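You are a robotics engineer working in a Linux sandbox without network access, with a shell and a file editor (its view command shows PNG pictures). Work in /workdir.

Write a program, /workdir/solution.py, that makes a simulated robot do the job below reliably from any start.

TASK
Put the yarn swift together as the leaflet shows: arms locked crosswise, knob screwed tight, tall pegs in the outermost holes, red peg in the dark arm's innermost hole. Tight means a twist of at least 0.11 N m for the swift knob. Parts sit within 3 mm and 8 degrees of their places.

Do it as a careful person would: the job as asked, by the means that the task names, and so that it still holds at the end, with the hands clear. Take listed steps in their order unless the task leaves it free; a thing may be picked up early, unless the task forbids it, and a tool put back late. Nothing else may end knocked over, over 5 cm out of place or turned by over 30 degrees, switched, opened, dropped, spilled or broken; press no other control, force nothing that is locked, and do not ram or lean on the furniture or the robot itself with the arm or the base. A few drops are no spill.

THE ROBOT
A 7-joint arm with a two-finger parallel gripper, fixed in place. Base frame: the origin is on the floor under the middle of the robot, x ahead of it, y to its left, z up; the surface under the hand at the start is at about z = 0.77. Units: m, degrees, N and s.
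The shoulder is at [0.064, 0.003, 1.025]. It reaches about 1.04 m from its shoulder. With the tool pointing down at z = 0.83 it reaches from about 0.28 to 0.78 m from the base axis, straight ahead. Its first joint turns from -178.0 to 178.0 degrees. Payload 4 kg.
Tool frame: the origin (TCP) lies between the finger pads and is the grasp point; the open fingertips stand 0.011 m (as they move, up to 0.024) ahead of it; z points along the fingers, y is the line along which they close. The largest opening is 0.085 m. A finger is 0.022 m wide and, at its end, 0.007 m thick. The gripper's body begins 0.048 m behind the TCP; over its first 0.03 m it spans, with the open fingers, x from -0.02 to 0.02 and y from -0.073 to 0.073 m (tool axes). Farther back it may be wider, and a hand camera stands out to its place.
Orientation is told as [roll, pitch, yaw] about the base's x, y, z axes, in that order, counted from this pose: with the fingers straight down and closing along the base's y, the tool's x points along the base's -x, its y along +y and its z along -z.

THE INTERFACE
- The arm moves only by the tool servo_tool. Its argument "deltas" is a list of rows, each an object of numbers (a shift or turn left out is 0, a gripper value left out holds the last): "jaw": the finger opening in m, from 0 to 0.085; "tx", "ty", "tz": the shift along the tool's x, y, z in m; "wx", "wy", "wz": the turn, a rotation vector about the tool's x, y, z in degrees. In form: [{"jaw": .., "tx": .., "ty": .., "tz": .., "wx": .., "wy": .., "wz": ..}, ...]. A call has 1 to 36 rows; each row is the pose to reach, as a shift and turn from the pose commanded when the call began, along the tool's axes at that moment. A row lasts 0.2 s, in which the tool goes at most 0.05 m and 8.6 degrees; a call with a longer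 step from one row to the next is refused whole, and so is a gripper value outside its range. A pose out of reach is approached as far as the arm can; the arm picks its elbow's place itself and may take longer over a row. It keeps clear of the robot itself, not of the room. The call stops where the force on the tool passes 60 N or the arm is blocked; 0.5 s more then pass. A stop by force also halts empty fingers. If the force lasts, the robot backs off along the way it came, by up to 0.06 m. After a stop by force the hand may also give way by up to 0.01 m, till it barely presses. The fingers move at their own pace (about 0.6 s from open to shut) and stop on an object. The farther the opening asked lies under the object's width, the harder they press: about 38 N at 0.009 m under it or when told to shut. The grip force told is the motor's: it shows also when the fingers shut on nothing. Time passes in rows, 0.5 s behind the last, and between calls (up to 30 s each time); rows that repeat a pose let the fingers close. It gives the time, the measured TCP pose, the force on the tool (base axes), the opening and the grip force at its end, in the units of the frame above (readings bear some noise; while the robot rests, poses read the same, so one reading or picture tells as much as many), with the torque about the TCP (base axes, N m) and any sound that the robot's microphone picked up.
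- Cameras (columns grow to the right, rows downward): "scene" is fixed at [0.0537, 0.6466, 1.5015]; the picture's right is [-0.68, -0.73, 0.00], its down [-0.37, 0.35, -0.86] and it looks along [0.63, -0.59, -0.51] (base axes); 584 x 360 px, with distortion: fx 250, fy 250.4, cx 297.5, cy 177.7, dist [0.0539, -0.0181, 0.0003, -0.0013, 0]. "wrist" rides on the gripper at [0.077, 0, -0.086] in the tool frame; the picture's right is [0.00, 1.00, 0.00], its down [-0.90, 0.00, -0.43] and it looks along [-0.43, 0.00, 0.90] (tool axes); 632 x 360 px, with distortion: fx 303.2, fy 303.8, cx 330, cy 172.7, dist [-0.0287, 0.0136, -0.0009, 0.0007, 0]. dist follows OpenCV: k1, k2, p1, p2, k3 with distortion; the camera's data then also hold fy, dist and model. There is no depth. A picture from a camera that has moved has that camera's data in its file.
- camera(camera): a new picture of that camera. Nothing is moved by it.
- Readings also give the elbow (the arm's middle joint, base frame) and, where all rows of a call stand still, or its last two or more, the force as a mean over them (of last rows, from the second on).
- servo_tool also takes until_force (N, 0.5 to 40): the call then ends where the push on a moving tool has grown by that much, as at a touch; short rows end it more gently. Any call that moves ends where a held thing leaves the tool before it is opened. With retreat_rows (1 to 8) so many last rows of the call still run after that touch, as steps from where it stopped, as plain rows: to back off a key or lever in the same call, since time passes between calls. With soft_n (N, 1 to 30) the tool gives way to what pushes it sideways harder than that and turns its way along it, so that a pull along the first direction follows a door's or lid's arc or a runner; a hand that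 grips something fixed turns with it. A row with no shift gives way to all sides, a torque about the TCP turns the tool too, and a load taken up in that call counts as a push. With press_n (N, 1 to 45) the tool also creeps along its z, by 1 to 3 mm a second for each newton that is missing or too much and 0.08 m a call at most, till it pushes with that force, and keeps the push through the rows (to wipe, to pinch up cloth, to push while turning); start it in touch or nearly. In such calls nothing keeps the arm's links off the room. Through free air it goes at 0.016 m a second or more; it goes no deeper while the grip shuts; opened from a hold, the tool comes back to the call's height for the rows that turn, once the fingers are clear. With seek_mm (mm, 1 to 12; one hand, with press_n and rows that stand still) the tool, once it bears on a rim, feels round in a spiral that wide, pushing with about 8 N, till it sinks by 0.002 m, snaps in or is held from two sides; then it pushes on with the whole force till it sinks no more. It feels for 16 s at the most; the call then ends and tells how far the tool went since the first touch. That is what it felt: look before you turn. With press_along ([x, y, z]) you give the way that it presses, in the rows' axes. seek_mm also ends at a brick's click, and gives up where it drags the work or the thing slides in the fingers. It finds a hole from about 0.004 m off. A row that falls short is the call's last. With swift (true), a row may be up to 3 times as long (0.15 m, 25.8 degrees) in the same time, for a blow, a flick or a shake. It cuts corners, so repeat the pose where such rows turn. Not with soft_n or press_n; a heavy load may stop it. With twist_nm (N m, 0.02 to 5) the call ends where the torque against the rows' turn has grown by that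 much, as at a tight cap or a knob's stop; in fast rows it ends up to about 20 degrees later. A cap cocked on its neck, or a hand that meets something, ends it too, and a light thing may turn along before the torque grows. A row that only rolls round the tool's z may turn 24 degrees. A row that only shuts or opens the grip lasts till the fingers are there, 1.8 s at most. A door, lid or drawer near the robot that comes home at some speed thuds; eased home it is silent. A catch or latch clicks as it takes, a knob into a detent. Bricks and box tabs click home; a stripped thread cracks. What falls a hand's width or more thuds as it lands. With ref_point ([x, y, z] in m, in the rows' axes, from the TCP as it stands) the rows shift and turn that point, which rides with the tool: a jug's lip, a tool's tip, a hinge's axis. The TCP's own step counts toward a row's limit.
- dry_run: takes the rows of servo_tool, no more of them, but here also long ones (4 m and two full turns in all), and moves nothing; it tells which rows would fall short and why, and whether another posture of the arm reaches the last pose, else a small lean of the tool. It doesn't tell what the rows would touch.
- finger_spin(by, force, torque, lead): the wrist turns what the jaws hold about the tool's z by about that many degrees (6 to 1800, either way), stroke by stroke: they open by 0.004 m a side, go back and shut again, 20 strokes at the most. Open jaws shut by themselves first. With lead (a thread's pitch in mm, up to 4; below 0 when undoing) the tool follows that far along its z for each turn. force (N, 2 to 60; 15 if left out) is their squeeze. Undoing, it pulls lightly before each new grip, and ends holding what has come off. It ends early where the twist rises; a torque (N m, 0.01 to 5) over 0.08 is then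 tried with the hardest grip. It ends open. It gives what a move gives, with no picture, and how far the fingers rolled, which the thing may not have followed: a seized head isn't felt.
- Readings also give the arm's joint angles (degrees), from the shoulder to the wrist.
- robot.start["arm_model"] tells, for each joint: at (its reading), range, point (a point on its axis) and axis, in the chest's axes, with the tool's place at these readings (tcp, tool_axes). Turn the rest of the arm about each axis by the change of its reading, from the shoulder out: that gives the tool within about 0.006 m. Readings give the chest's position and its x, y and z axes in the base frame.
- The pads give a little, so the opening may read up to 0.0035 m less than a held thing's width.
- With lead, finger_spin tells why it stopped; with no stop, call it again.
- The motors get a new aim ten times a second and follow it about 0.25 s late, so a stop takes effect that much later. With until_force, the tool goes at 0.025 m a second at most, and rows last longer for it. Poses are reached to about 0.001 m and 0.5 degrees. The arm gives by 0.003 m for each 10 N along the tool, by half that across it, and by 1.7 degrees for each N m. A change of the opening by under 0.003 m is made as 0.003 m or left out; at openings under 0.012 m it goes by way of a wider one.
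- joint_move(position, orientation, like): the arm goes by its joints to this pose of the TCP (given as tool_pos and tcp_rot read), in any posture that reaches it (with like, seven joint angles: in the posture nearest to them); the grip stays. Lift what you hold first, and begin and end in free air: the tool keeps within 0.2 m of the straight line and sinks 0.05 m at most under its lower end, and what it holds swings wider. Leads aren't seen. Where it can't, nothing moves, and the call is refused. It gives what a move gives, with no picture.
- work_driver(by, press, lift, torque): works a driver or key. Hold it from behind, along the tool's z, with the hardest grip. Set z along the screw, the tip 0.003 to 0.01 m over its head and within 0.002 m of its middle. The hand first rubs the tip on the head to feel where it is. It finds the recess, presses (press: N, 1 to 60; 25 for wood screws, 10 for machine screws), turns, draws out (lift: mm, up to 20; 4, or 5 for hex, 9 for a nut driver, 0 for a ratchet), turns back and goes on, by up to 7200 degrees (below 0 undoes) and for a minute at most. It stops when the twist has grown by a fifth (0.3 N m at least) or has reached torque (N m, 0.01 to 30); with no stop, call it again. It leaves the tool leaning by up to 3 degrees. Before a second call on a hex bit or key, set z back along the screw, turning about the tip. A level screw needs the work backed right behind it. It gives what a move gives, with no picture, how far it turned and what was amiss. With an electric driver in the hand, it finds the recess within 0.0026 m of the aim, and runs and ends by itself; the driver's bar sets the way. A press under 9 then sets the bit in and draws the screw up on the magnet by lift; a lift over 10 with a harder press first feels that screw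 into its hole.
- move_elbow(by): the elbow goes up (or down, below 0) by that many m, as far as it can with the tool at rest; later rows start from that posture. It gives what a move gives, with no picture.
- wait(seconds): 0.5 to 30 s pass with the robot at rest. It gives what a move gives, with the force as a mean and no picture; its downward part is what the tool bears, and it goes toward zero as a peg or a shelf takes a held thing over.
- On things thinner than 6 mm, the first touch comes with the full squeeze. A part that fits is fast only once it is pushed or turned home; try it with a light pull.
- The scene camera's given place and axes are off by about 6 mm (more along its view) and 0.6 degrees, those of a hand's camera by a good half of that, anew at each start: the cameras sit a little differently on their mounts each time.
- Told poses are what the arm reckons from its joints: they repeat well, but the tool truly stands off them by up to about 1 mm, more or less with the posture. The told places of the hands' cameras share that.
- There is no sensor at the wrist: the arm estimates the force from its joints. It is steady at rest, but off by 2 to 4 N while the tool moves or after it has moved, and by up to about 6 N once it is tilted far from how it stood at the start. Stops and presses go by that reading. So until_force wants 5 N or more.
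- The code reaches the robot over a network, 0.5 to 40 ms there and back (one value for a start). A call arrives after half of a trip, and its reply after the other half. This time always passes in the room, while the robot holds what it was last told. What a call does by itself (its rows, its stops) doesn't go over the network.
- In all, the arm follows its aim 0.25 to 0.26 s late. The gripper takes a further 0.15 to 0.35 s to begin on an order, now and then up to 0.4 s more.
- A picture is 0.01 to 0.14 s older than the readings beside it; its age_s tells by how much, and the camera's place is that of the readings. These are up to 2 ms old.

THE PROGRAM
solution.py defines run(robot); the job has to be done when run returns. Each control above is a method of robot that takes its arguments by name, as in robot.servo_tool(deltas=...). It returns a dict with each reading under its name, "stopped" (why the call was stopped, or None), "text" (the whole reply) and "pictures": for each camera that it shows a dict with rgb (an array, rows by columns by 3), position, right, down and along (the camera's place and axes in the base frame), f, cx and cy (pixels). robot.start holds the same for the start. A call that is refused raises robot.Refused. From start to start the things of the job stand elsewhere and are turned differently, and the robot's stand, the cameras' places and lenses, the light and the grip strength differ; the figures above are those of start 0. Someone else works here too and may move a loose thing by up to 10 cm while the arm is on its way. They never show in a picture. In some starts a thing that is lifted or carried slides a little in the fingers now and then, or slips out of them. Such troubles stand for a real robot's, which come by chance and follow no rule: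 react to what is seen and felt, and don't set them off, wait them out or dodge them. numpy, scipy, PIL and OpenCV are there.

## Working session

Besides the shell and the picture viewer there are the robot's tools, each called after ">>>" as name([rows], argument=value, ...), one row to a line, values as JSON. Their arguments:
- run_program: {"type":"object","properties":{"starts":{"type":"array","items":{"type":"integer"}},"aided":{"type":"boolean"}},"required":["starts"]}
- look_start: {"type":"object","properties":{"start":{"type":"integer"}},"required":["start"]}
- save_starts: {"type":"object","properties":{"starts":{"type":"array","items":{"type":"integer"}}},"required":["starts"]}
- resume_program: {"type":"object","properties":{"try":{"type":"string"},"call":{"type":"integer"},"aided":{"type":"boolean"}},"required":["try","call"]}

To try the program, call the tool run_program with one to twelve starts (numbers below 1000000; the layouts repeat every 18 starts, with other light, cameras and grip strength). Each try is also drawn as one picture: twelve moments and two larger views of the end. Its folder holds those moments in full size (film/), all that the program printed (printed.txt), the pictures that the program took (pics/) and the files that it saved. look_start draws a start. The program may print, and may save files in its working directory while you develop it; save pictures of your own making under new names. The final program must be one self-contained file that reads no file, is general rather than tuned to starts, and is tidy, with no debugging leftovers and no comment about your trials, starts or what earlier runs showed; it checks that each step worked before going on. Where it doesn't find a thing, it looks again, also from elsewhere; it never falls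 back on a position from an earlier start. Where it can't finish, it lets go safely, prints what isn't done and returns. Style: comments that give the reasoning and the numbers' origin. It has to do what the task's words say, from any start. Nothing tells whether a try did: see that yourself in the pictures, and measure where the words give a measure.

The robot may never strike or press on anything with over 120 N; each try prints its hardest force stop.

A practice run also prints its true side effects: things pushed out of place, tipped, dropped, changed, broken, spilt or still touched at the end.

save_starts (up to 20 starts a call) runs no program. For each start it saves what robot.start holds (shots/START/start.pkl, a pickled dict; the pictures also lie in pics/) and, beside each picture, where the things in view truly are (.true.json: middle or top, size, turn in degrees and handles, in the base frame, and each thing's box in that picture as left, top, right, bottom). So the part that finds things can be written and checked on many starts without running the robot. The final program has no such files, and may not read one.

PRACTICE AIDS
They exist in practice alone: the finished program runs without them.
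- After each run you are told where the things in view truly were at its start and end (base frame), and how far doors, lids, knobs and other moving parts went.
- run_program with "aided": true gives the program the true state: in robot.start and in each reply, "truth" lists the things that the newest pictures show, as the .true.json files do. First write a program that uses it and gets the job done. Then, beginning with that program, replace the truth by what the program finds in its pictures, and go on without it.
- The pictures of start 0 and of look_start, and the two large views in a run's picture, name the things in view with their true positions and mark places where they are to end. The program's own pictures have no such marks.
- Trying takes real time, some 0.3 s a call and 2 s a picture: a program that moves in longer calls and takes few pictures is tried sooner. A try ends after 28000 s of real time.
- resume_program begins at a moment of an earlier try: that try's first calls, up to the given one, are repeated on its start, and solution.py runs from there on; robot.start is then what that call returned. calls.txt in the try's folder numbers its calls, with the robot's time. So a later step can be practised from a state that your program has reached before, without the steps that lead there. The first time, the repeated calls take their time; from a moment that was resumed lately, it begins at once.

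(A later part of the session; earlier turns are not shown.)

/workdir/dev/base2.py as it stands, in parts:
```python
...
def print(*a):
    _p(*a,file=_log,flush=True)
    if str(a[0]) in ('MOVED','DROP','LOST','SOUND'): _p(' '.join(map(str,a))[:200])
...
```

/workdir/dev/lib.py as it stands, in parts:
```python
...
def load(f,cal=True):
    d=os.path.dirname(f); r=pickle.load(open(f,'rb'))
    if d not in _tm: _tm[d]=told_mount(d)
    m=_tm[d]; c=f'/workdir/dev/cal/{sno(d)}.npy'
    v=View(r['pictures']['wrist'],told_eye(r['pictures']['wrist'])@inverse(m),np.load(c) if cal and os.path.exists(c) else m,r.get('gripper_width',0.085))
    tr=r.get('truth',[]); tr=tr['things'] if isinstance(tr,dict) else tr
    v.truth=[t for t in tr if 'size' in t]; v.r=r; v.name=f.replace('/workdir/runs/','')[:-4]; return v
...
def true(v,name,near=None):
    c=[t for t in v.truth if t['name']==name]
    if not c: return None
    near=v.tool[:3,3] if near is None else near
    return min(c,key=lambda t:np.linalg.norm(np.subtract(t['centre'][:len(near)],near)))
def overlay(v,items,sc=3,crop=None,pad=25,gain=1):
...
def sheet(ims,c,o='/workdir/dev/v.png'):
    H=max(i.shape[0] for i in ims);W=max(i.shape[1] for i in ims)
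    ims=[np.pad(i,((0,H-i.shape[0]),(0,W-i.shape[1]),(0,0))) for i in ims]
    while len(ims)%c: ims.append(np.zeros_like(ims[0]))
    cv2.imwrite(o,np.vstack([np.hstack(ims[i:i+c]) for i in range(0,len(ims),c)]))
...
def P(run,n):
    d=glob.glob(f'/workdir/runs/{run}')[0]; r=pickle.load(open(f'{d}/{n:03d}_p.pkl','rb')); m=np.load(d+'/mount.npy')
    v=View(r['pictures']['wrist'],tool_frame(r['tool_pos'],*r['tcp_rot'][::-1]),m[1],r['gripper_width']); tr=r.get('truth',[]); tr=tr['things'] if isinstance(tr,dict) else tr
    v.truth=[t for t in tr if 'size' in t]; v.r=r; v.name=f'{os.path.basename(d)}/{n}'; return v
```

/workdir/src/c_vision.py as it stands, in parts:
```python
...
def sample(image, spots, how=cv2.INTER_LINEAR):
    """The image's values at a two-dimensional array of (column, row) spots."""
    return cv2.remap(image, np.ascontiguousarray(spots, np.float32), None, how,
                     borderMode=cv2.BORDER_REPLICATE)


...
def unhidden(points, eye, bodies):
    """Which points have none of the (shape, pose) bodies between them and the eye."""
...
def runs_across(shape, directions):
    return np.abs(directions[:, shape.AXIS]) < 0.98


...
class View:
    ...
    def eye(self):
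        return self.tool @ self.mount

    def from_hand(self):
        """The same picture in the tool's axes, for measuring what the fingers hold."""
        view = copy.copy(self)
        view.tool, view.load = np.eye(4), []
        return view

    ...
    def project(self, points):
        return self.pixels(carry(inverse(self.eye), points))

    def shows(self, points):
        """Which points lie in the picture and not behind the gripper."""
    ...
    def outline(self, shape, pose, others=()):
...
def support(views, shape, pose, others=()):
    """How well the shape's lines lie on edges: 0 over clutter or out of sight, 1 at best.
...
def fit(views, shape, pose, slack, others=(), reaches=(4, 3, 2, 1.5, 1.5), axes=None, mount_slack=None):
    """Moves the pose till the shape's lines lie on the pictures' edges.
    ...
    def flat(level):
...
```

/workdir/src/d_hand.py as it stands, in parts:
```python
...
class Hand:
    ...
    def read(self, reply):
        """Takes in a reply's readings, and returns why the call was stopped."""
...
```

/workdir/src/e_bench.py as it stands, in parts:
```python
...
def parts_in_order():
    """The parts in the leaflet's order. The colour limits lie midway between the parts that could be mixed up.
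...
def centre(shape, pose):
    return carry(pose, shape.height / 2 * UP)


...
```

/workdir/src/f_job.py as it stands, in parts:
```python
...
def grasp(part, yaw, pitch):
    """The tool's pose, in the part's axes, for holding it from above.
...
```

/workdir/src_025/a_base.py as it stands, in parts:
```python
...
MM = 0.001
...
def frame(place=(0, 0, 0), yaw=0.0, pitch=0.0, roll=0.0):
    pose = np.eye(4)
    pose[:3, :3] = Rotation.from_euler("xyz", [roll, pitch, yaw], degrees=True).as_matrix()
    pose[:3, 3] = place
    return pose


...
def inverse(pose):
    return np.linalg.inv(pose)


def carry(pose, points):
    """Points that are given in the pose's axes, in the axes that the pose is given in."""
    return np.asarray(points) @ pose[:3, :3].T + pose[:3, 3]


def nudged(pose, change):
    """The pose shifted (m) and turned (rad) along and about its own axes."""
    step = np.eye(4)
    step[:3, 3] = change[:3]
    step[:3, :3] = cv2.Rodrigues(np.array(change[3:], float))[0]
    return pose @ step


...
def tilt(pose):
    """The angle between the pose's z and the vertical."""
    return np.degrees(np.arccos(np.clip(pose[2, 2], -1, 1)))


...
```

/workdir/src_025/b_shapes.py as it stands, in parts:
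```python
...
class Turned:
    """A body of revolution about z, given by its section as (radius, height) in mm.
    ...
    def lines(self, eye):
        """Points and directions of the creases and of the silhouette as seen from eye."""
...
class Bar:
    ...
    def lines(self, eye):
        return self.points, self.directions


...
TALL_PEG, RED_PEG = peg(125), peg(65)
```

```bash
cd /workdir/dev; cat > gset.py <<'EOF'
from lib import *
import re
PARTS={p.name:p for p in parts_in_order()}
TN={'foot':'swift foot','brass disc':'brass bearing disc','light arm':'light swift arm','dark arm':'dark swift arm','white collar':'white collar','knob':'swift knob','tall peg':'tall swift peg','red peg':'short red peg'}
def sequences(pat='02[0-9]'):
    for f in sorted(glob.glob(f'/workdir/runs/{pat}_start*/log.txt')):
        run=f.split('/')[3]; L=open(f).read().split('\n'); cur=None; pick=None; out=[]
        for l in L:
            m=re.search(r' p(\d+)\]',l); n=int(m.group(1)) if m else None
            if 'PICK' in l: pick=int(re.search(r'tilt (\d+)',l).group(1))<10 if 'tilt' in l else True; cur=None
            elif ' PUT ' in l:
                cur=dict(run=run,name=l.split('PUT ')[1],pick=n,pics=[],sits=[]) if pick else None; pick=None
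                if cur: out.append(cur)
            elif 'SETBACK' in l: cur=None
            elif cur and '  grip' in l: cur['pics'].append(n)
            elif cur and '  sits '+cur['name'] in l: cur['sits'].append(n)
        yield from (c for c in out if c['pics'])
def nominal(s):
    r=pickle.load(open(f"/workdir/runs/{s['run']}/{s['pick']:03d}_p.pkl",'rb')); p=PARTS[s['name']]
    pitch=min((p.pitch+m for m in (0,8,16)),key=lambda a:abs(a-r['tcp_rot'][1]))
    return inverse(grasp(p,0,pitch))
def err(v,name,grip):
    c=centre(PARTS[name].shape,v.tool@grip); t=true(v,TN[name],c)
    return (c-t['centre'])*1000 if t else np.full(3,np.nan)
EOF
cat > f3.py <<'EOF'
from gset import *
S=list(sequences()); print(len(S),collections.Counter(s['name'] for s in S))
pads=frame([0,0,0.012])
for s in S:
    if s['run'] in('027_start31','020_start11','025_start3') and s['name']=='tall peg':
        g=nominal(s); print(s['run'],s['pics'],g[:3,3]*1000)
        for n in s['pics']:
            v=P(s['run'],n).from_hand(); row=[]
            for turn in np.arange(-8,8.1,1):
                row.append(support([v],TALL_PEG,nudged(pads,[0,0,0,0,np.radians(turn),0])@inverse(pads)@g))
            f=fit([v],TALL_PEG,g,[1,0.5,1.5,0.3,2,0.5],reaches=(2,1.5,1.5),axes=pads)
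            print('  ',n,np.round(np.array(row)*100).astype(int),f[:3,3]*1000,round(support([v],TALL_PEG,f),2))
EOF
python f3.py
```

```text
310 Counter({'tall peg': 120, 'brass disc': 35, 'light arm': 34, 'dark arm': 34, 'white collar': 33, 'knob': 29, 'red peg': 25})
020_start11 [64, 65] [27.63  0.   93.52]
   64 [29 29 26 23 25 23 22 30 45 44 33 29 28 29 26 27 23] [28.24  0.09 92.92] 0.49
   65 [31 31 29 23 25 19 19 26 38 46 34 39 42 39 30 22 19] [28.65  0.03 92.73] 0.48
020_start11 [70, 71] [27.63  0.   93.52]
   70 [21 26 29 29 27 25 22 25 23 20 21 31 26 16 12 11 14] [31.85 -0.16 92.27] 0.35
   71 [22 23 27 27 26 22 21 24 20 18 22 28 21 13 21 22 18] [31.7  -0.1  92.36] 0.31
020_start11 [76, 77] [27.63  0.   93.52]
   76 [19 19 24 24 29 37 45 41 36 38 39 29 25 24 24 27 22] [29.77 -0.28 93.27] 0.52
   77 [15 16 21 24 30 38 42 39 37 43 44 29 26 31 31 23 20] [29.74 -0.29 93.29] 0.53
020_start11 [89, 90, 91] [27.63  0.   93.52]
   89 [27 29 29 26 26 25 31 46 50 44 42 44 41 36 32 35 31] [27.48 -0.09 93.06] 0.49
   90 [29 30 31 21 23 25 31 32 38 38 30 30 28 21 18 15 14] [28.3  -0.08 93.62] 0.42
   91 [29 30 30 24 26 26 33 36 41 39 29 28 30 26 23 18 17] [28.3  -0.14 93.66] 0.44
025_start3 [58, 59] [27.63  0.   93.52]
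   58 [30 33 32 26 25 31 35 39 49 47 41 32 31 28 25 18 20] [27.93 -0.03 93.2 ] 0.55
   59 [30 30 30 26 32 39 42 47 53 53 39 40 42 36 26 20 16] [28.27  0.06 93.07] 0.56
025_start3 [64, 65] [27.63  0.   93.52]
   64 [35 39 35 26 28 37 37 37 42 51 48 43 32 25 26 26 27] [29.7  -0.07 93.03] 0.5
   65 [32 35 33 27 30 35 39 39 41 46 43 30 36 39 34 26 19] [29.52 -0.15 93.25] 0.47
025_start3 [70, 71] [27.63  0.   93.52]
   70 [26 25 22 14 19 21 29 33 38 38 31 31 28 22 20 18 18] [28.21 -0.05 92.64] 0.46
   71 [27 27 25 17 18 23 30 32 37 37 26 35 35 28 18 14 16] [28.53 -0.02 92.41] 0.43
025_start3 [76, 77] [27.63  0.   93.52]
   76 [29 30 31 29 28 29 33 44 51 49 46 40 36 33 33 33 31] [28.   -0.12 92.63] 0.53
   77 [27 28 28 28 28 30 34 42 46 42 37 41 45 41 32 25 25] [28.05 -0.03 92.59] 0.48
027_start31 [55, 56] [27.63  0.   93.52]
   55 [30 31 31 30 26 28 30 38 50 50 46 40 35 37 37 34 28] [28.27 -0.08 92.81] 0.57
   56 [32 33 33 32 30 30 34 40 48 50 44 46 50 49 40 29 25] [28.52 -0.01 92.74] 0.57
027_start31 [61, 62, 63, 64] [27.63  0.   93.52]
   61 [23 27 30 30 28 33 32 33 41 49 48 44 37 33 32 28 24] [29.5  -0.13 92.67] 0.47
   62 [23 26 28 28 26 30 29 31 36 45 44 38 43 43 40 34 27] [29.24  0.28 92.74] 0.45
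   63 [23 26 28 29 27 31 30 32 37 46 45 41 32 24 24 27 32] [29.62  0.14 92.6 ] 0.45
   64 [22 24 27 28 27 30 30 32 39 49 49 41 35 32 32 32 27] [29.22 -0.01 92.65] 0.46
027_start31 [83, 84, 85, 86] [27.63  0.   93.52]
   83 [29 32 35 34 26 32 36 41 43 46 37 30 26 25 24 23 18] [29.47  0.04 92.83] 0.5
   84 [30 33 35 34 30 31 34 39 40 42 34 27 30 32 30 22 16] [29.73  0.05 92.82] 0.46
   85 [31 35 35 33 28 31 33 36 36 39 35 31 22 14 15 18 26] [29.57  0.08 92.9 ] 0.44
   86 [28 32 33 32 28 31 34 37 40 44 39 32 25 22 24 26 21] [29.4   0.1  93.04] 0.5
027_start31 [105, 106, 107, 108] [27.63  0.   93.52]
   105 [28 30 33 33 30 31 36 43 51 48 40 34 29 26 24 21 24] [27.87 -0.01 93.66] 0.47
   106 [27 28 32 33 28 26 30 39 46 43 38 39 36 33 26 21 25] [28.2   0.06 93.62] 0.41
   107 [27 28 32 34 30 28 29 36 46 43 36 28 23 23 28 33 31] [27.83 -0.09 93.65] 0.42
   108 [27 28 33 34 30 26 30 38 49 45 34 28 24 27 25 19 18] [27.82  0.22 93.7 ] 0.45
```

```bash
cd /workdir/dev; cat > f4.py <<'EOF'
from gset import *
S=list(sequences('0[12][0-9]'))
for s in S:
    try: g=nominal(s)
    except Exception as e: continue
    rows=[]
    for n in s['pics']:
        try: v=P(s['run'],n)
        except Exception: break
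        c=centre(PARTS[s['name']].shape,v.tool@g); t=true(v,TN[s['name']],c)
        if t is None: continue
        d=carry(inverse(v.tool),t['centre'])-centre(PARTS[s['name']].shape,g)
        rows.append((n,np.round(d*1000,1).tolist(),t['tilt'],round(tilt(v.tool@g))))
    if rows and max(max(np.abs(r[1]).max(),abs(r[2]-r[3])) for r in rows)>2.2: print(s['run'],s['name'],rows)
EOF
python f4.py | cut -c1-250
```

```text
018_start1 white collar [(41, [-0.9, -0.7, 2.5], 0, 0), (42, [-1.3, -0.3, 2.0], 0, 0), (43, [-1.5, -0.5, 2.2], 0, 0)]
019_start0 tall peg [(61, [2.3, -0.2, -0.1], 0, 0), (62, [2.6, -0.2, -0.6], 0, 1)]
019_start2 light arm [(30, [-0.8, -0.4, 9.2], 7, 0), (31, [-0.7, 0.1, 9.6], 0, 7), (32, [-0.4, -0.1, 9.3], 0, 8)]
019_start2 dark arm [(36, [0.5, 0.7, 5.0], 3, 0), (37, [0.1, 0.2, 5.1], 0, 4)]
019_start2 white collar [(41, [-0.3, 0.6, 6.4], 1, 0), (42, [-0.8, -0.0, 6.4], 1, 0)]
019_start3 tall peg [(50, [1.4, 0.0, -0.2], 0, 1), (51, [2.6, 0.2, -0.1], 1, 1)]
020_start10 light arm [(45, [0.1, -0.6, 3.5], 2, 0), (46, [-0.3, -0.1, 3.2], 0, 2)]
020_start10 dark arm [(51, [0.1, 0.1, -0.3], 0, 0), (52, [-0.3, -0.2, 2.9], 2, 1), (53, [-0.4, 0.2, 2.7], 0, 2)]
020_start11 tall peg [(70, [3.2, -0.9, 1.7], 0, 0), (71, [3.2, -0.6, 2.1], 1, 1)]
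021_start13 dark arm [(36, [-0.3, 0.5, 6.4], 4, 0), (37, [0.2, 0.2, 5.6], 0, 5)]
021_start13 knob [(47, [0.3, -1.0, 8.2], 3, 0), (48, [-0.1, -0.8, 7.5], 3, 0)]
021_start14 light arm [(30, [0.0, -0.4, 10.1], 7, 0), (31, [0.3, -0.6, 9.7], 0, 7)]
021_start16 dark arm [(36, [1.1, -0.3, 4.4], 3, 0), (37, [0.5, 0.2, 3.4], 0, 3), (38, [1.2, 0.2, 3.7], 0, 3)]
021_start21 dark arm [(49, [-0.7, -0.4, 0.4], 0, 0), (50, [-0.1, -0.2, 7.1], 4, 0), (51, [-0.8, 0.3, 6.2], 0, 5)]
021_start22 brass disc [(25, [1.3, 0.7, 0.2], 0, 0), (26, [0.2, 0.4, 2.9], 0, 1), (27, [0.9, 0.9, 3.2], 2, 1)]
021_start22 brass disc [(49, [0.2, 0.8, -0.7], 180, 0), (50, [0.5, 0.4, -0.8], 180, 0)]
021_start22 dark arm [(60, [2.4, 0.1, -0.5], 0, 0), (61, [2.4, 0.2, 0.1], 0, 0)]
023_start23 dark arm [(39, [0.4, -0.3, 4.1], 3, 0), (40, [0.5, 0.5, 4.2], 0, 3)]
024_start23 light arm [(53, [0.8, 0.7, 1.2], 0, 0), (54, [1.3, 0.4, 1.2], 0, 0), (55, [1.1, 0.7, 2.3], 0, 0)]
024_start23 dark arm [(80, [0.8, -0.3, 2.2], 2, 0), (81, [0.6, -0.0, 2.7], 0, 2)]
024_start25 light arm [(56, [-2.5, 0.2, 4.6], 2, 0), (57, [-1.7, -0.3, 4.5], 0, 3)]
025_start14 light arm [(33, [0.1, 0.1, 6.1], 5, 0), (34, [0.3, 0.3, 6.1], 0, 5)]
025_start22 brass disc [(28, [1.1, 0.4, 4.3], 0, 0), (29, [1.3, 0.9, 3.6], 1, 0), (30, [1.6, 0.9, 4.2], 0, 1)]
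025_start22 dark arm [(40, [0.9, 0.7, 3.5], 2, 0), (41, [0.9, -0.4, 3.8], 0, 2)]
```

```bash
cd /workdir/dev; cat > f5.py <<'EOF'
from gset import *
S=[s for s in sequences() if s['name']=='tall peg']; pads=frame([0,0,0.012]); ims=[]
pick=[s for s in S if s['run'] in ('020_start11',)][1:2]+[s for s in S if s['run']=='027_start31'][:2]+[s for s in S if s['run']=='025_start3'][2:3]+S[40:100:15]
for s in pick:
    g=nominal(s); vs=[P(s['run'],n).from_hand() for n in s['pics'][:2]]
    f=fit(vs,TALL_PEG,g,[1,0.5,1.5,0.3,2,0.5],reaches=(4,3,2,1.5,1.5),axes=pads)
    for v in vs:
        im=overlay(v,[(TALL_PEG,f)],sc=4); c=np.round(v.project(f[:3,3])*4).astype(int); im=im[c[1]-90:c[1]+310,c[0]-110:c[0]+110].copy()
        cv2.putText(im,v.name[4:]+f' {support([v],TALL_PEG,f):.2f}',(3,12),0,0.45,(0,255,255),1); ims.append(im)
sheet(ims,8)
o=vs[0].outline(TALL_PEG,f); print(len(o.spots),o.across.sum(),np.unique(np.round(o.points[o.across][:,2]*1000),return_counts=True))
EOF
python f5.py
```

```text
186 102 (array([  0.,   1.,   3.,   4.,  17., 104., 105., 107., 108., 109., 110., 111., 113., 114., 116., 117., 118., 119., 120., 122., 123., 124., 125.]), array([ 5,  2,  2,  4, 16,  1,  1,  2,  2, 14,  2,  2,  2,  1,  1,  1, 15,  1,  2,  2,  2,  2, 20]))
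```

View /workdir/dev/v.png

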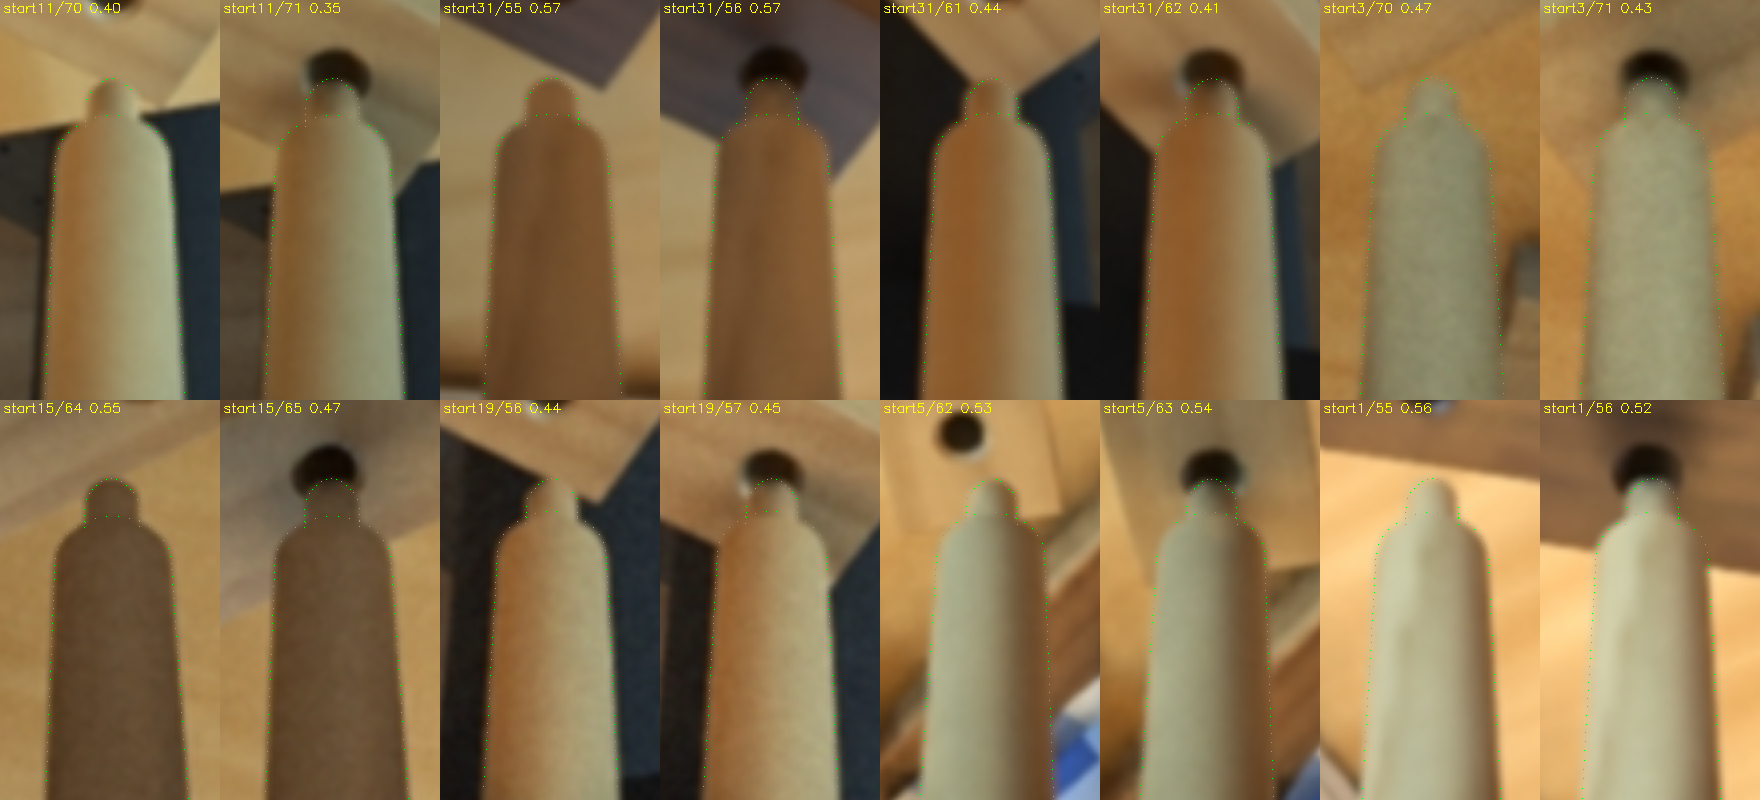

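```bash
cd /workdir/dev; sed -i 's/sc=4); c=np.round(v.project(f\[:3,3\])\*4).astype(int); im=im\[c\[1\]-90:c\[1\]+310,c\[0\]-110:c\[0\]+110\]/sc=3,gain=1.3); c=np.round(v.project(f[:3,3])*3).astype(int); im=im[c[1]+200:,c[0]-110:c[0]+110]/; s/for v in vs:/for v in vs[:1]:/' f5.py; python f5.py
```

```text
186 102 (array([  0.,   1.,   3.,   4.,  17., 104., 105., 107., 108., 109., 110., 111., 113., 114., 116., 117., 118., 119., 120., 122., 123., 124., 125.]), array([ 5,  2,  2,  4, 16,  1,  1,  2,  2, 14,  2,  2,  2,  1,  1,  1, 15,  1,  2,  2,  2,  2, 20]))
```

View /workdir/dev/v.png

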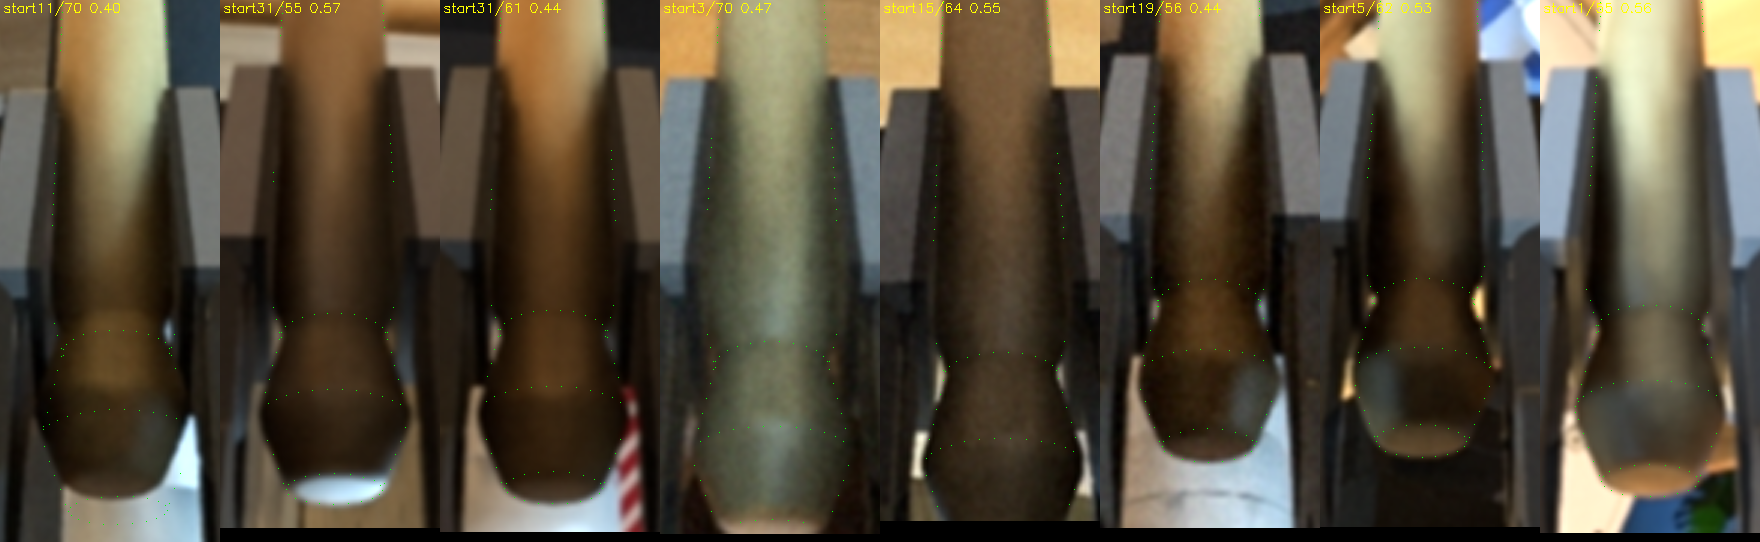

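```bash
cd /workdir/dev; cat > f6.py <<'EOF'
import sys
from gset import *
pads=frame([0,0,0.012]); SL=[1,0.5,1.5,0.3,2,0.5]
def slide(out,turn,g,along):
    d=np.array([0,0,1.]) if along=='z' else -g[:3,2]
    return nudged(pads,[*d*out*MM,0,np.radians(turn),0])@inverse(pads)
def change(a,b):
    m=inverse(pads)@a@inverse(b)@pads
    return np.linalg.norm(m[:3,3])/MM, np.degrees(Rotation.from_matrix(m[:3,:3]).magnitude())
def cands(v,shape,g):
    C=[(0,0,fit([v],shape,g,SL,reaches=(2,1.5,1.5),axes=pads))]
    for out,turn in itertools.product((0,4,8,13),(0,-4,4,-10,10)):
        C.append((out,turn,fit([v],shape,slide(out,turn,g,'z')@g,SL,reaches=(6,4,2,1.5),axes=pads)))
    return C
def table(v,prev,shape,g,S=np.eye(4)):
    R=[]
    for out,turn,c in cands(v,shape,g):
        R.append(dict(out=out,turn=turn,g=c,new=support([v],shape,c),old=support([prev],shape,S@c) if prev else None,ch=change(c,g)))
    return R
half=int(sys.argv[1]); out=[]; rng=np.random.default_rng(half)
for s in list(sequences())[half::2]:
    shape=PARTS[s['name']].shape; g=nominal(s); vs=[P(s['run'],n) for n in s['pics'][:2]]; hs=[v.from_hand() for v in vs]
    if len(hs)<2: continue
    ref=max((fit(hs,shape,slide(o,t,g,'z')@g,SL,reaches=(4,3,2,1.5,1.5),axes=pads) for o in (0,2,4,7,10) for t in (0,-3,3,-7,7)),key=lambda c:support(hs,shape,c))
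    rec=dict(s=s,ref=ref,nom=g,sup=[support([h],shape,ref) for h in hs],err=[err(v,s['name'],ref) for v in vs])
    rec['first']=table(hs[0],None,shape,g)
    rec['second']=table(hs[1],hs[0],shape,fit(hs[:1],shape,ref,SL,reaches=(2,1.5),axes=pads))
    o=rng.uniform(2,10); t=o*0.7*rng.choice([-1,1]) if 'arm' in s['name'] else rng.normal()*1.5
    S=slide(o,t,ref,'g'); rec['syn']=(o,t); rec['slid']=table(hs[1],hs[0],shape,inverse(S)@ref,S)
    out.append(rec)
pickle.dump(out,open(f'grip{half}.pkl','wb'))
EOF
export OMP_NUM_THREADS=1 OPENBLAS_NUM_THREADS=1; time (python f6.py 0 & python f6.py 1; wait)
```

```text
real	3m54.173s
user	7m40.933s
sys	0m0.955s
```

```bash
cd /workdir/dev; cat > f7.py <<'EOF'
from gset import *
R=pickle.load(open('grip0.pkl','rb'))+pickle.load(open('grip1.pkl','rb'))
def V0(T): return max(T[1:],key=lambda c:c['new']-.06*bool(c['out'])-.06*bool(c['turn']))
def mk(pen,w,sat=(3,3)):
    def f(T): return max(T,key=lambda c:(c['new']+w*(c['old'] if c['old'] is not None else c['new']))/(1+w*0)-pen*(min(c['ch'][0]/sat[0],1)+min(c['ch'][1]/sat[1],1)))
    return f
def lateral(rec,g):
    d=carry(inverse(rec['ref']),g[:3,3])*1000; return np.hypot(*d[:2]),abs(d[2]),tilt(inverse(rec['ref'])@g)
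for name,f in [('V0',V0),('p.06',mk(.06,0)),('p.03',mk(.03,0)),('p.03 w.5',mk(.03,.5)),('p.05 w.5',mk(.05,.5)),('p.03 w.3',mk(.03,.3)),('p.05 w.3',mk(.05,.3)),('p.02 w.6',mk(.02,.6)),('p.04 w.4 s5',mk(.04,.4,(5,5)))]:
    print(name)
    for k in ('first','second','slid'):
        row=''
        for part in PARTS:
            e=np.array([lateral(r,f(r[k])['g']) for r in R if r['s']['name']==part])
            row+=f"{part[:9]:>10}: {np.sum(e[:,0]>1.5):2d}/{np.sum(e[:,1]>2.5):2d}/{np.sum(e[:,2]>2.5):2d} {e[:,0].max():4.1f}"
        print(f'  {k:7}',row)
for r in R:
    if np.abs(r['err']).max()>2 or min(r['sup'])<.42: print(r['s']['run'],r['s']['name'],r['s']['pics'],np.round(r['sup'],2),np.round(r['err'],1).tolist())
EOF
python f7.py
```

```text
V0
  first    brass dis:  0/ 1/ 1  0.3 light arm:  0/ 0/ 0  0.3  dark arm:  0/ 1/ 0  0.2 white col:  0/ 0/ 0  0.3      knob:  0/ 0/ 1  1.2  tall peg: 13/ 7/12  9.6   red peg:  0/ 0/ 0  0.6
  second   brass dis:  0/ 0/ 1  0.4 light arm:  0/ 0/ 0  0.2  dark arm:  0/ 1/ 1  0.6 white col:  0/ 0/ 0  0.3      knob:  0/ 0/ 0  0.9  tall peg:  6/ 1/ 2  6.8   red peg:  0/ 0/ 0  0.4
  slid     brass dis:  0/ 0/ 1  0.6 light arm:  0/ 0/ 0  0.6  dark arm:  0/ 1/ 1  0.6 white col:  0/ 0/ 0  0.4      knob:  0/ 0/ 0  1.4  tall peg: 23/22/18 13.5   red peg:  0/ 0/ 0  0.9
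p.06
  first    brass dis:  0/ 0/ 1  0.3 light arm:  0/ 0/ 0  0.3  dark arm:  0/ 1/ 0  0.2 white col:  0/ 0/ 0  0.5      knob:  0/ 0/ 0  1.2  tall peg: 13/ 7/12  9.6   red peg:  0/ 0/ 0  0.6
  second   brass dis:  0/ 0/ 1  0.4 light arm:  0/ 0/ 0  0.2  dark arm:  0/ 1/ 1  0.6 white col:  0/ 0/ 0  0.2      knob:  0/ 0/ 0  0.9  tall peg:  4/ 1/ 2  6.8   red peg:  0/ 0/ 0  0.2
  slid     brass dis:  0/ 0/ 1  0.8 light arm:  0/ 0/ 0  0.8  dark arm:  0/ 1/ 1  0.6 white col:  0/ 0/ 0  0.5      knob:  0/ 0/ 0  0.8  tall peg: 15/14/10  6.6   red peg:  0/ 1/ 0  0.5
p.03
  first    brass dis:  0/ 0/ 1  0.4 light arm:  0/ 0/ 0  0.3  dark arm:  0/ 1/ 0  0.2 white col:  0/ 0/ 0  0.5      knob:  0/ 0/ 0  1.2  tall peg: 13/ 8/13  9.7   red peg:  0/ 0/ 0  0.8
  second   brass dis:  0/ 0/ 1  0.4 light arm:  0/ 0/ 0  0.2  dark arm:  0/ 1/ 1  0.6 white col:  0/ 0/ 0  0.2      knob:  0/ 0/ 0  0.9  tall peg: 18/ 3/16 11.5   red peg:  0/ 0/ 0  0.3
  slid     brass dis:  0/ 0/ 1  0.8 light arm:  0/ 0/ 0  0.6  dark arm:  0/ 1/ 1  0.6 white col:  0/ 0/ 0  0.5      knob:  0/ 0/ 0  0.8  tall peg: 14/12/10  6.6   red peg:  0/ 0/ 0  0.5
p.03 w.5
  first    brass dis:  0/ 0/ 1  0.4 light arm:  0/ 0/ 0  0.3  dark arm:  0/ 1/ 0  0.2 white col:  0/ 0/ 0  0.5      knob:  0/ 0/ 1  1.2  tall peg: 13/ 8/13  9.7   red peg:  0/ 0/ 0  0.8
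  second   brass dis:  0/ 0/ 1  0.2 light arm:  0/ 0/ 0  0.2  dark arm:  0/ 1/ 1  0.8 white col:  0/ 0/ 0  0.2      knob:  0/ 0/ 0  0.9  tall peg: 10/ 6/ 6 11.5   red peg:  0/ 0/ 0  0.2
  slid     brass dis:  0/ 0/ 1  0.7 light arm:  0/ 0/ 0  0.8  dark arm:  0/ 1/ 1  0.6 white col:  0/ 0/ 0  0.6      knob:  1/ 1/ 1  2.5  tall peg: 27/27/16 12.4   red peg:  0/ 1/ 0  0.6
p.05 w.5
  first    brass dis:  0/ 0/ 1  0.4 light arm:  0/ 0/ 0  0.3  dark arm:  0/ 1/ 0  0.2 white col:  0/ 0/ 0  0.5      knob:  0/ 0/ 0  1.2  tall peg: 13/ 7/12  9.7   red peg:  0/ 0/ 0  0.8
  second   brass dis:  0/ 0/ 1  0.4 light arm:  0/ 0/ 0  0.2  dark arm:  0/ 1/ 1  0.8 white col:  0/ 0/ 0  0.2      knob:  0/ 0/ 0  0.9  tall peg:  3/ 2/ 1  6.8   red peg:  0/ 0/ 0  0.2
  slid     brass dis:  0/ 0/ 1  0.8 light arm:  0/ 0/ 0  0.8  dark arm:  0/ 1/ 1  0.6 white col:  0/ 0/ 0  0.6      knob:  0/ 1/ 1  1.1  tall peg: 27/36/16 12.4   red peg:  0/ 1/ 0  0.6
p.03 w.3
  first    brass dis:  0/ 0/ 1  0.4 light arm:  0/ 0/ 0  0.3  dark arm:  0/ 1/ 0  0.2 white col:  0/ 0/ 0  0.5      knob:  0/ 0/ 1  1.2  tall peg: 13/ 8/13  9.7   red peg:  0/ 0/ 0  0.8
  second   brass dis:  0/ 0/ 1  0.3 light arm:  0/ 0/ 0  0.2  dark arm:  0/ 1/ 1  0.6 white col:  0/ 0/ 0  0.2      knob:  0/ 0/ 0  0.9  tall peg:  9/ 5/ 7 11.5   red peg:  0/ 0/ 0  0.3
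  slid     brass dis:  0/ 0/ 1  0.8 light arm:  0/ 0/ 0  0.8  dark arm:  0/ 1/ 1  0.6 white col:  0/ 0/ 0  0.5      knob:  0/ 0/ 0  0.8  tall peg: 18/15/10  6.2   red peg:  0/ 1/ 0  0.6
p.05 w.3
  first    brass dis:  0/ 0/ 1  0.3 light arm:  0/ 0/ 0  0.3  dark arm:  0/ 1/ 0  0.2 white col:  0/ 0/ 0  0.5      knob:  0/ 0/ 0  1.2  tall peg: 13/ 7/12  9.6   red peg:  0/ 0/ 0  0.8
  second   brass dis:  0/ 0/ 1  0.4 light arm:  0/ 0/ 0  0.2  dark arm:  0/ 1/ 1  0.6 white col:  0/ 0/ 0  0.2      knob:  0/ 0/ 0  0.9  tall peg:  5/ 2/ 3  6.8   red peg:  0/ 0/ 0  0.2
  slid     brass dis:  0/ 0/ 1  0.8 light arm:  0/ 0/ 0  0.8  dark arm:  0/ 1/ 1  0.6 white col:  0/ 0/ 0  0.5      knob:  0/ 0/ 0  0.8  tall peg: 19/22/12  6.2   red peg:  0/ 1/ 0  0.6
p.02 w.6
  first    brass dis:  0/ 0/ 1  0.4 light arm:  0/ 0/ 0  0.3  dark arm:  0/ 1/ 0  0.2 white col:  0/ 0/ 0  0.5      knob:  0/ 0/ 1  1.2  tall peg: 13/ 8/13  9.7   red peg:  0/ 0/ 0  0.8
  second   brass dis:  0/ 0/ 1  0.3 light arm:  0/ 0/ 0  0.2  dark arm:  0/ 1/ 1  0.8 white col:  0/ 0/ 0  0.4      knob:  0/ 0/ 0  0.9  tall peg: 12/ 8/ 8 11.5   red peg:  0/ 0/ 0  0.3
  slid     brass dis:  0/ 0/ 1  0.5 light arm:  0/ 0/ 0  0.8  dark arm:  0/ 1/ 1  0.6 white col:  0/ 0/ 0  0.6      knob:  1/ 2/ 1  2.5  tall peg: 38/34/25 12.4   red peg:  0/ 1/ 0  0.5
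p.04 w.4 s5
  first    brass dis:  0/ 0/ 1  0.4 light arm:  0/ 0/ 0  0.3  dark arm:  0/ 1/ 0  0.2 white col:  0/ 0/ 0  0.5      knob:  0/ 0/ 1  1.2  tall peg: 13/ 8/13  9.7   red peg:  0/ 0/ 0  0.8
  second   brass dis:  0/ 0/ 1  0.2 light arm:  0/ 0/ 0  0.2  dark arm:  0/ 1/ 1  0.6 white col:  0/ 0/ 0  0.2      knob:  0/ 0/ 0  0.9  tall peg:  7/ 3/ 3  6.8   red peg:  0/ 0/ 0  0.3
  slid     brass dis:  0/ 0/ 1  0.7 light arm:  0/ 0/ 0  0.8  dark arm:  0/ 1/ 1  0.6 white col:  0/ 0/ 0  0.5      knob:  0/ 0/ 0  0.8  tall peg: 22/23/14  6.6   red peg:  0/ 1/ 0  0.6
020_start10 dark arm [51, 52, 53] [0.49 0.76] [[-0.3, 0.5, -3.3], [-0.3, 0.0, -0.0]]
020_start11 tall peg [89, 90, 91] [0.48 0.37] [[1.8, 0.3, 0.5], [2.1, 1.2, 2.8]]
021_start12 tall peg [70, 71] [0.49 0.43] [[1.6, 0.6, 0.4], [2.3, -0.1, 0.2]]
021_start13 tall peg [58, 59, 60] [0.43 0.5 ] [[1.8, -0.7, 0.2], [2.2, -0.8, -0.1]]
021_start13 tall peg [71, 72] [0.5  0.43] [[-0.7, -1.1, -9.3], [-0.1, -1.2, -9.2]]
021_start19 tall peg [63, 64] [0.44 0.44] [[0.9, 4.0, -9.3], [0.7, 3.6, -8.7]]
021_start20 tall peg [64, 65] [0.46 0.51] [[-3.9, 2.5, -10.6], [-4.1, 1.7, -10.6]]
025_start22 tall peg [56, 57] [0.46 0.39] [[-0.5, 0.4, 0.4], [-0.6, 0.4, 0.1]]
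025_start22 tall peg [70, 71] [0.48 0.45] [[0.4, 3.5, -8.8], [-0.1, 3.7, -9.1]]
025_start3 tall peg [70, 71] [0.47 0.43] [[-0.5, -1.2, 0.4], [-0.3, -2.2, 0.9]]
025_start6 tall peg [69, 70] [0.45 0.5 ] [[-2.5, 4.8, -10.9], [-2.6, 4.7, -10.5]]
020_start4 tall peg [50, 51] [0.4  0.49] [[0.6, -0.3, -0.3], [0.5, 0.1, 0.4]]
020_start6 tall peg [67, 68] [0.5  0.49] [[-0.2, 1.7, -0.2], [-0.8, 2.2, -1.0]]
021_start13 tall peg [65, 66] [0.46 0.46] [[-0.0, 3.7, -10.0], [0.4, 3.6, -10.2]]
021_start15 tall peg [70, 71] [0.5  0.47] [[2.0, 0.7, 1.6], [2.0, 0.9, 1.0]]
021_start21 dark arm [49, 50, 51] [0.8  0.35] [[-0.0, -0.4, -0.5], [-0.3, 0.1, 6.2]]
025_start1 tall peg [67, 68] [0.46 0.4 ] [[-0.3, -0.3, -0.1], [-0.1, -1.1, 0.3]]
027_start31 tall peg [61, 62, 63, 64] [0.41 0.48] [[1.8, 0.9, -0.6], [1.7, 0.8, -0.6]]
027_start31 tall peg [105, 106, 107, 108] [0.41 0.47] [[1.7, 0.4, -0.2], [2.4, 0.3, -0.3]]
027_start35 tall peg [87, 88] [0.44 0.43] [[1.8, 3.7, -10.8], [1.3, 3.9, -10.0]]
```

```bash
cd /workdir/dev; cat > f8.py <<'EOF'
import sys
from gset import *
pads=frame([0,0,0.012]); SL=[1,0.5,1.5,0.3,2,0.5]
PLAIN=Turned([(0, 0), (2.4, 0), (3.9, 3.5), (3.9, 17), (7.9, 17, 90), (7.9, 125 - 22), (6.1, 125 - 16),(8.1, 125 - 7), (5, 125, 90), (0, 125)])
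OUT=np.arange(-13,13.1,1); TURN=np.arange(-7,7.1,.5)
def moved(g,o,t): return nudged(pads,[*-g[:3,2]*o*MM,0,np.radians(t),0])@inverse(pads)@g
def maps(v,g):
    eye=v.eye[:3,3]; pts,dirs=TALL_PEG.lines(carry(inverse(g),eye)); ok=unhidden(carry(g,pts),eye,[(TALL_PEG,g)]); pts,dirs=pts[ok],dirs[ok]
    ac=runs_across(TALL_PEG,dirs); z=np.round(pts[:,2]*1000,2); ring_=np.abs(dirs[:,2])<.01
    grp=np.where(z<20,np.where(ac,0,1),np.where(~ac,1,np.where(ring_&(z<124),2,np.where(ring_,3,4))))
    M=np.zeros((len(OUT),len(TURN),5,2))
    for i,o in enumerate(OUT):
        for j,t in enumerate(TURN):
            p=moved(g,o,t); w=carry(p,pts); sh=v.shows(w); sp=v.project(w); al=v.project(carry(p,pts+1e-4*dirs))-sp; n=(al[:,::-1]*[1,-1])@[1,1j]; n/=abs(n)
            a=((sample(v.grain,sp[None])[0]@[1,1j])/n**2).real*sh
            M[i,j,:,0]=np.bincount(grp,a,5); M[i,j,:,1]=np.bincount(grp,sh,5)
    return M
if __name__=='__main__':
    half=int(sys.argv[1]); out=[]
    for s in [s for s in sequences() if s['name']=='tall peg' and len(s['pics'])>1][half::2]:
        g=nominal(s); vs=[P(s['run'],n) for n in s['pics'][:2]]; hs=[v.from_hand() for v in vs]
        ref=fit(hs[:1],TALL_PEG,g,SL,reaches=(3,2,1.5),axes=pads); ref=fit(hs,TALL_PEG,ref,SL,reaches=(2,1.5,1.5),axes=pads)
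        out.append(dict(s=s,nom=g,ref=ref,err=[err(v,'tall peg',ref) for v in vs],M=[maps(h,ref) for h in hs]))
    pickle.dump(out,open(f'pm{half}.pkl','wb'))
EOF
export OMP_NUM_THREADS=1 OPENBLAS_NUM_THREADS=1; time (python f8.py 0 & python f8.py 1; wait)
cat > f9.py <<'EOF'
from f8 import *
R=pickle.load(open('pm0.pkl','rb'))+pickle.load(open('pm1.pkl','rb'))
D=np.array([carry(inverse(r['nom']),r['ref'][:3,3])*1000 for r in R]); T=np.array([np.degrees(np.arcsin((inverse(r['nom'])@r['ref'])[0,2])) for r in R])
print('tip vs nominal in peg axes',D.mean(0),D.std(0),D.min(0),D.max(0),'turn',T.mean(),T.std(),T.min(),T.max())
M=np.array([m for r in R for m in r['M']]); A=M[...,0]/np.maximum(M[...,1],1)
print('n',M[:,13,14,:,1].mean(0)); print('at ref: tip, long, creases, top, headsides',A[:,13,14].mean(0),np.percentile(A[:,13,14],5,axis=0))
for k,nm in enumerate(('tip','long','crease','top','headside')):
    print(nm,'by slide',np.round(A[:,:,14,k].mean(0)*100).astype(int)); print(nm,'by turn ',np.round(A[:,13,:,k].mean(0)*100).astype(int))
EOF
python f9.py
```

```text
tip vs nominal in peg axes [-1.17  0.04  0.28] [0.81 0.21 0.57] [-4.38 -0.52 -1.81] [1.2  0.58 1.5 ] turn 0.21508899727486866 0.6084937154735269 -1.241727288136708 1.838564262519908
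n [29.03 82.62 25.94 15.97 22.61]
at ref: tip, long, creases, top, headsides [ 0.59  0.86 -0.05  0.47  0.61] [ 0.36  0.71 -0.27  0.    0.44]
tip by slide [ 7  7  9 13 16 15 13 13 15 18 28 45 59 59 48 29 10  3  8 18 25 28 25 18 11  9  9]
tip by turn  [ 4  4  4  5  9 15 17 15 13 16 22 32 45 58 59 49 29 11  6 10 16 20 23 22 17 11  5  1  1]
long by slide [83 83 83 84 84 84 84 84 83 82 83 83 84 86 87 87 87 85 83 81 79 78 77 76 75 74 73]
long by turn  [81 82 82 83 83 84 84 84 84 83 83 83 84 85 86 87 87 86 85 83 81 79 78 76 75 74 72 71 69]
crease by slide [-11 -10  -4   2  10   7  -7 -16 -19 -18 -18  -8   1  -5 -20 -25 -24 -23 -23 -22 -19 -21 -27 -28 -27 -25 -24]
crease by turn  [-22 -22 -23 -23 -23 -23 -22 -22 -20 -19 -17 -15 -11  -8  -5  -3  -2  -1  -1  -1  -1  -2  -4  -5  -7  -9 -11 -13 -15]
top by slide [ 0  0  0  0 -1  0 -2 -2 -4 -2 10  8 15 47 21  7  6 -2 -9 -8 -3 -2 -5  8  9  0 -7]
top by turn  [ 5  5  5  6  9 12 17 22 28 33 38 42 44 46 47 45 45 42 40 36 32 28 25 21 16 15 13 12 11]
headside by slide [36 24 23 22 24 25 24 27 27 27 29 37 51 61 51 34 31 35 33 36 36 36 37 37 37 36 36]
headside by turn  [47 48 49 51 51 52 53 54 55 56 57 58 60 61 61 62 62 62 62 62 61 60 58 56 54 51 49 47 46]
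real	0m23.178s
user	0m45.176s
sys	0m0.223s
```

```bash
cd /workdir/dev; cat >> f9.py <<'EOF'
O,Tn=np.meshgrid(OUT,TURN,indexing='ij'); far=(np.abs(Tn)>1.6)|(np.abs(O)>2.5); near=(np.abs(Tn)<=1)&(np.abs(O)<=1)
def sup(M,use,ac):
    return (M[...,use,0].sum(-1)/(M[...,use,1].sum(-1)+5)+M[...,ac,0].sum(-1)/(M[...,ac,1].sum(-1)+5))/2
for nm,use,ac in (('with',[0,1,2,3,4],[0,2,3,4]),('without',[0,1,3,4],[0,3,4])):
    S=sup(M,use,ac); m=S[:,near].max(1)-S[:,far].max(1)
    print(nm,'peak',np.percentile(S[:,near].max(1),[0,5,50]),'margin first',np.percentile(m[0::2],[0,2,5,20,50]),'second',np.percentile(m[1::2],[0,2,5,20,50]))
    both=(S[0::2]+S[1::2])/2; print('   joint',np.percentile(both[:,near].max(1)-both[:,far].max(1),[0,2,5,20,50]))
for i in np.argsort(m)[:10]:
    k=np.argmax(np.where(far,S[i],-1)); print(R[i//2]['s']['run'],R[i//2]['s']['pics'][i%2],i%2,round(m[i],3),O.flat[k],Tn.flat[k],np.round(R[i//2]['err'][i%2],1))
EOF
python f9.py | tail -14
```

```text
with peak [0.35 0.41 0.5 ] margin first [-0.13 -0.11 -0.08 -0.03  0.02] second [-0.1  -0.08 -0.06 -0.03  0.  ]
   joint [-0.1  -0.08 -0.06 -0.02  0.03]
without peak [0.47 0.55 0.63] margin first [-0.1  -0.06 -0.03  0.    0.05] second [-0.06 -0.05 -0.04 -0.01  0.03]
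   joint [-0.08 -0.04 -0.01  0.02  0.06]
020_start11 70 0 -0.1 -6.0 3.0 [-0.3 -0.9  2.6]
021_start20 70 0 -0.07 -13.0 7.0 [0.8 1.3 0.7]
025_start1 67 0 -0.069 -5.0 2.5 [-0.3 -0.6  0. ]
025_start22 57 1 -0.058 1.0 3.5 [-0.7  0.4  0.1]
020_start11 90 1 -0.056 -11.0 7.0 [2.2 1.3 2.8]
025_start10 94 0 -0.055 -7.0 3.5 [1.2 0.3 0.3]
025_start10 95 1 -0.052 -6.0 3.0 [ 1.5 -0.4 -0.1]
025_start6 75 0 -0.051 -13.0 7.0 [ 1.3 -0.   0.5]
027_start31 106 1 -0.048 1.0 3.5 [2.7 0.3 0.8]
025_start1 68 1 -0.042 -5.0 2.5 [-0.2 -1.4  0.4]
```

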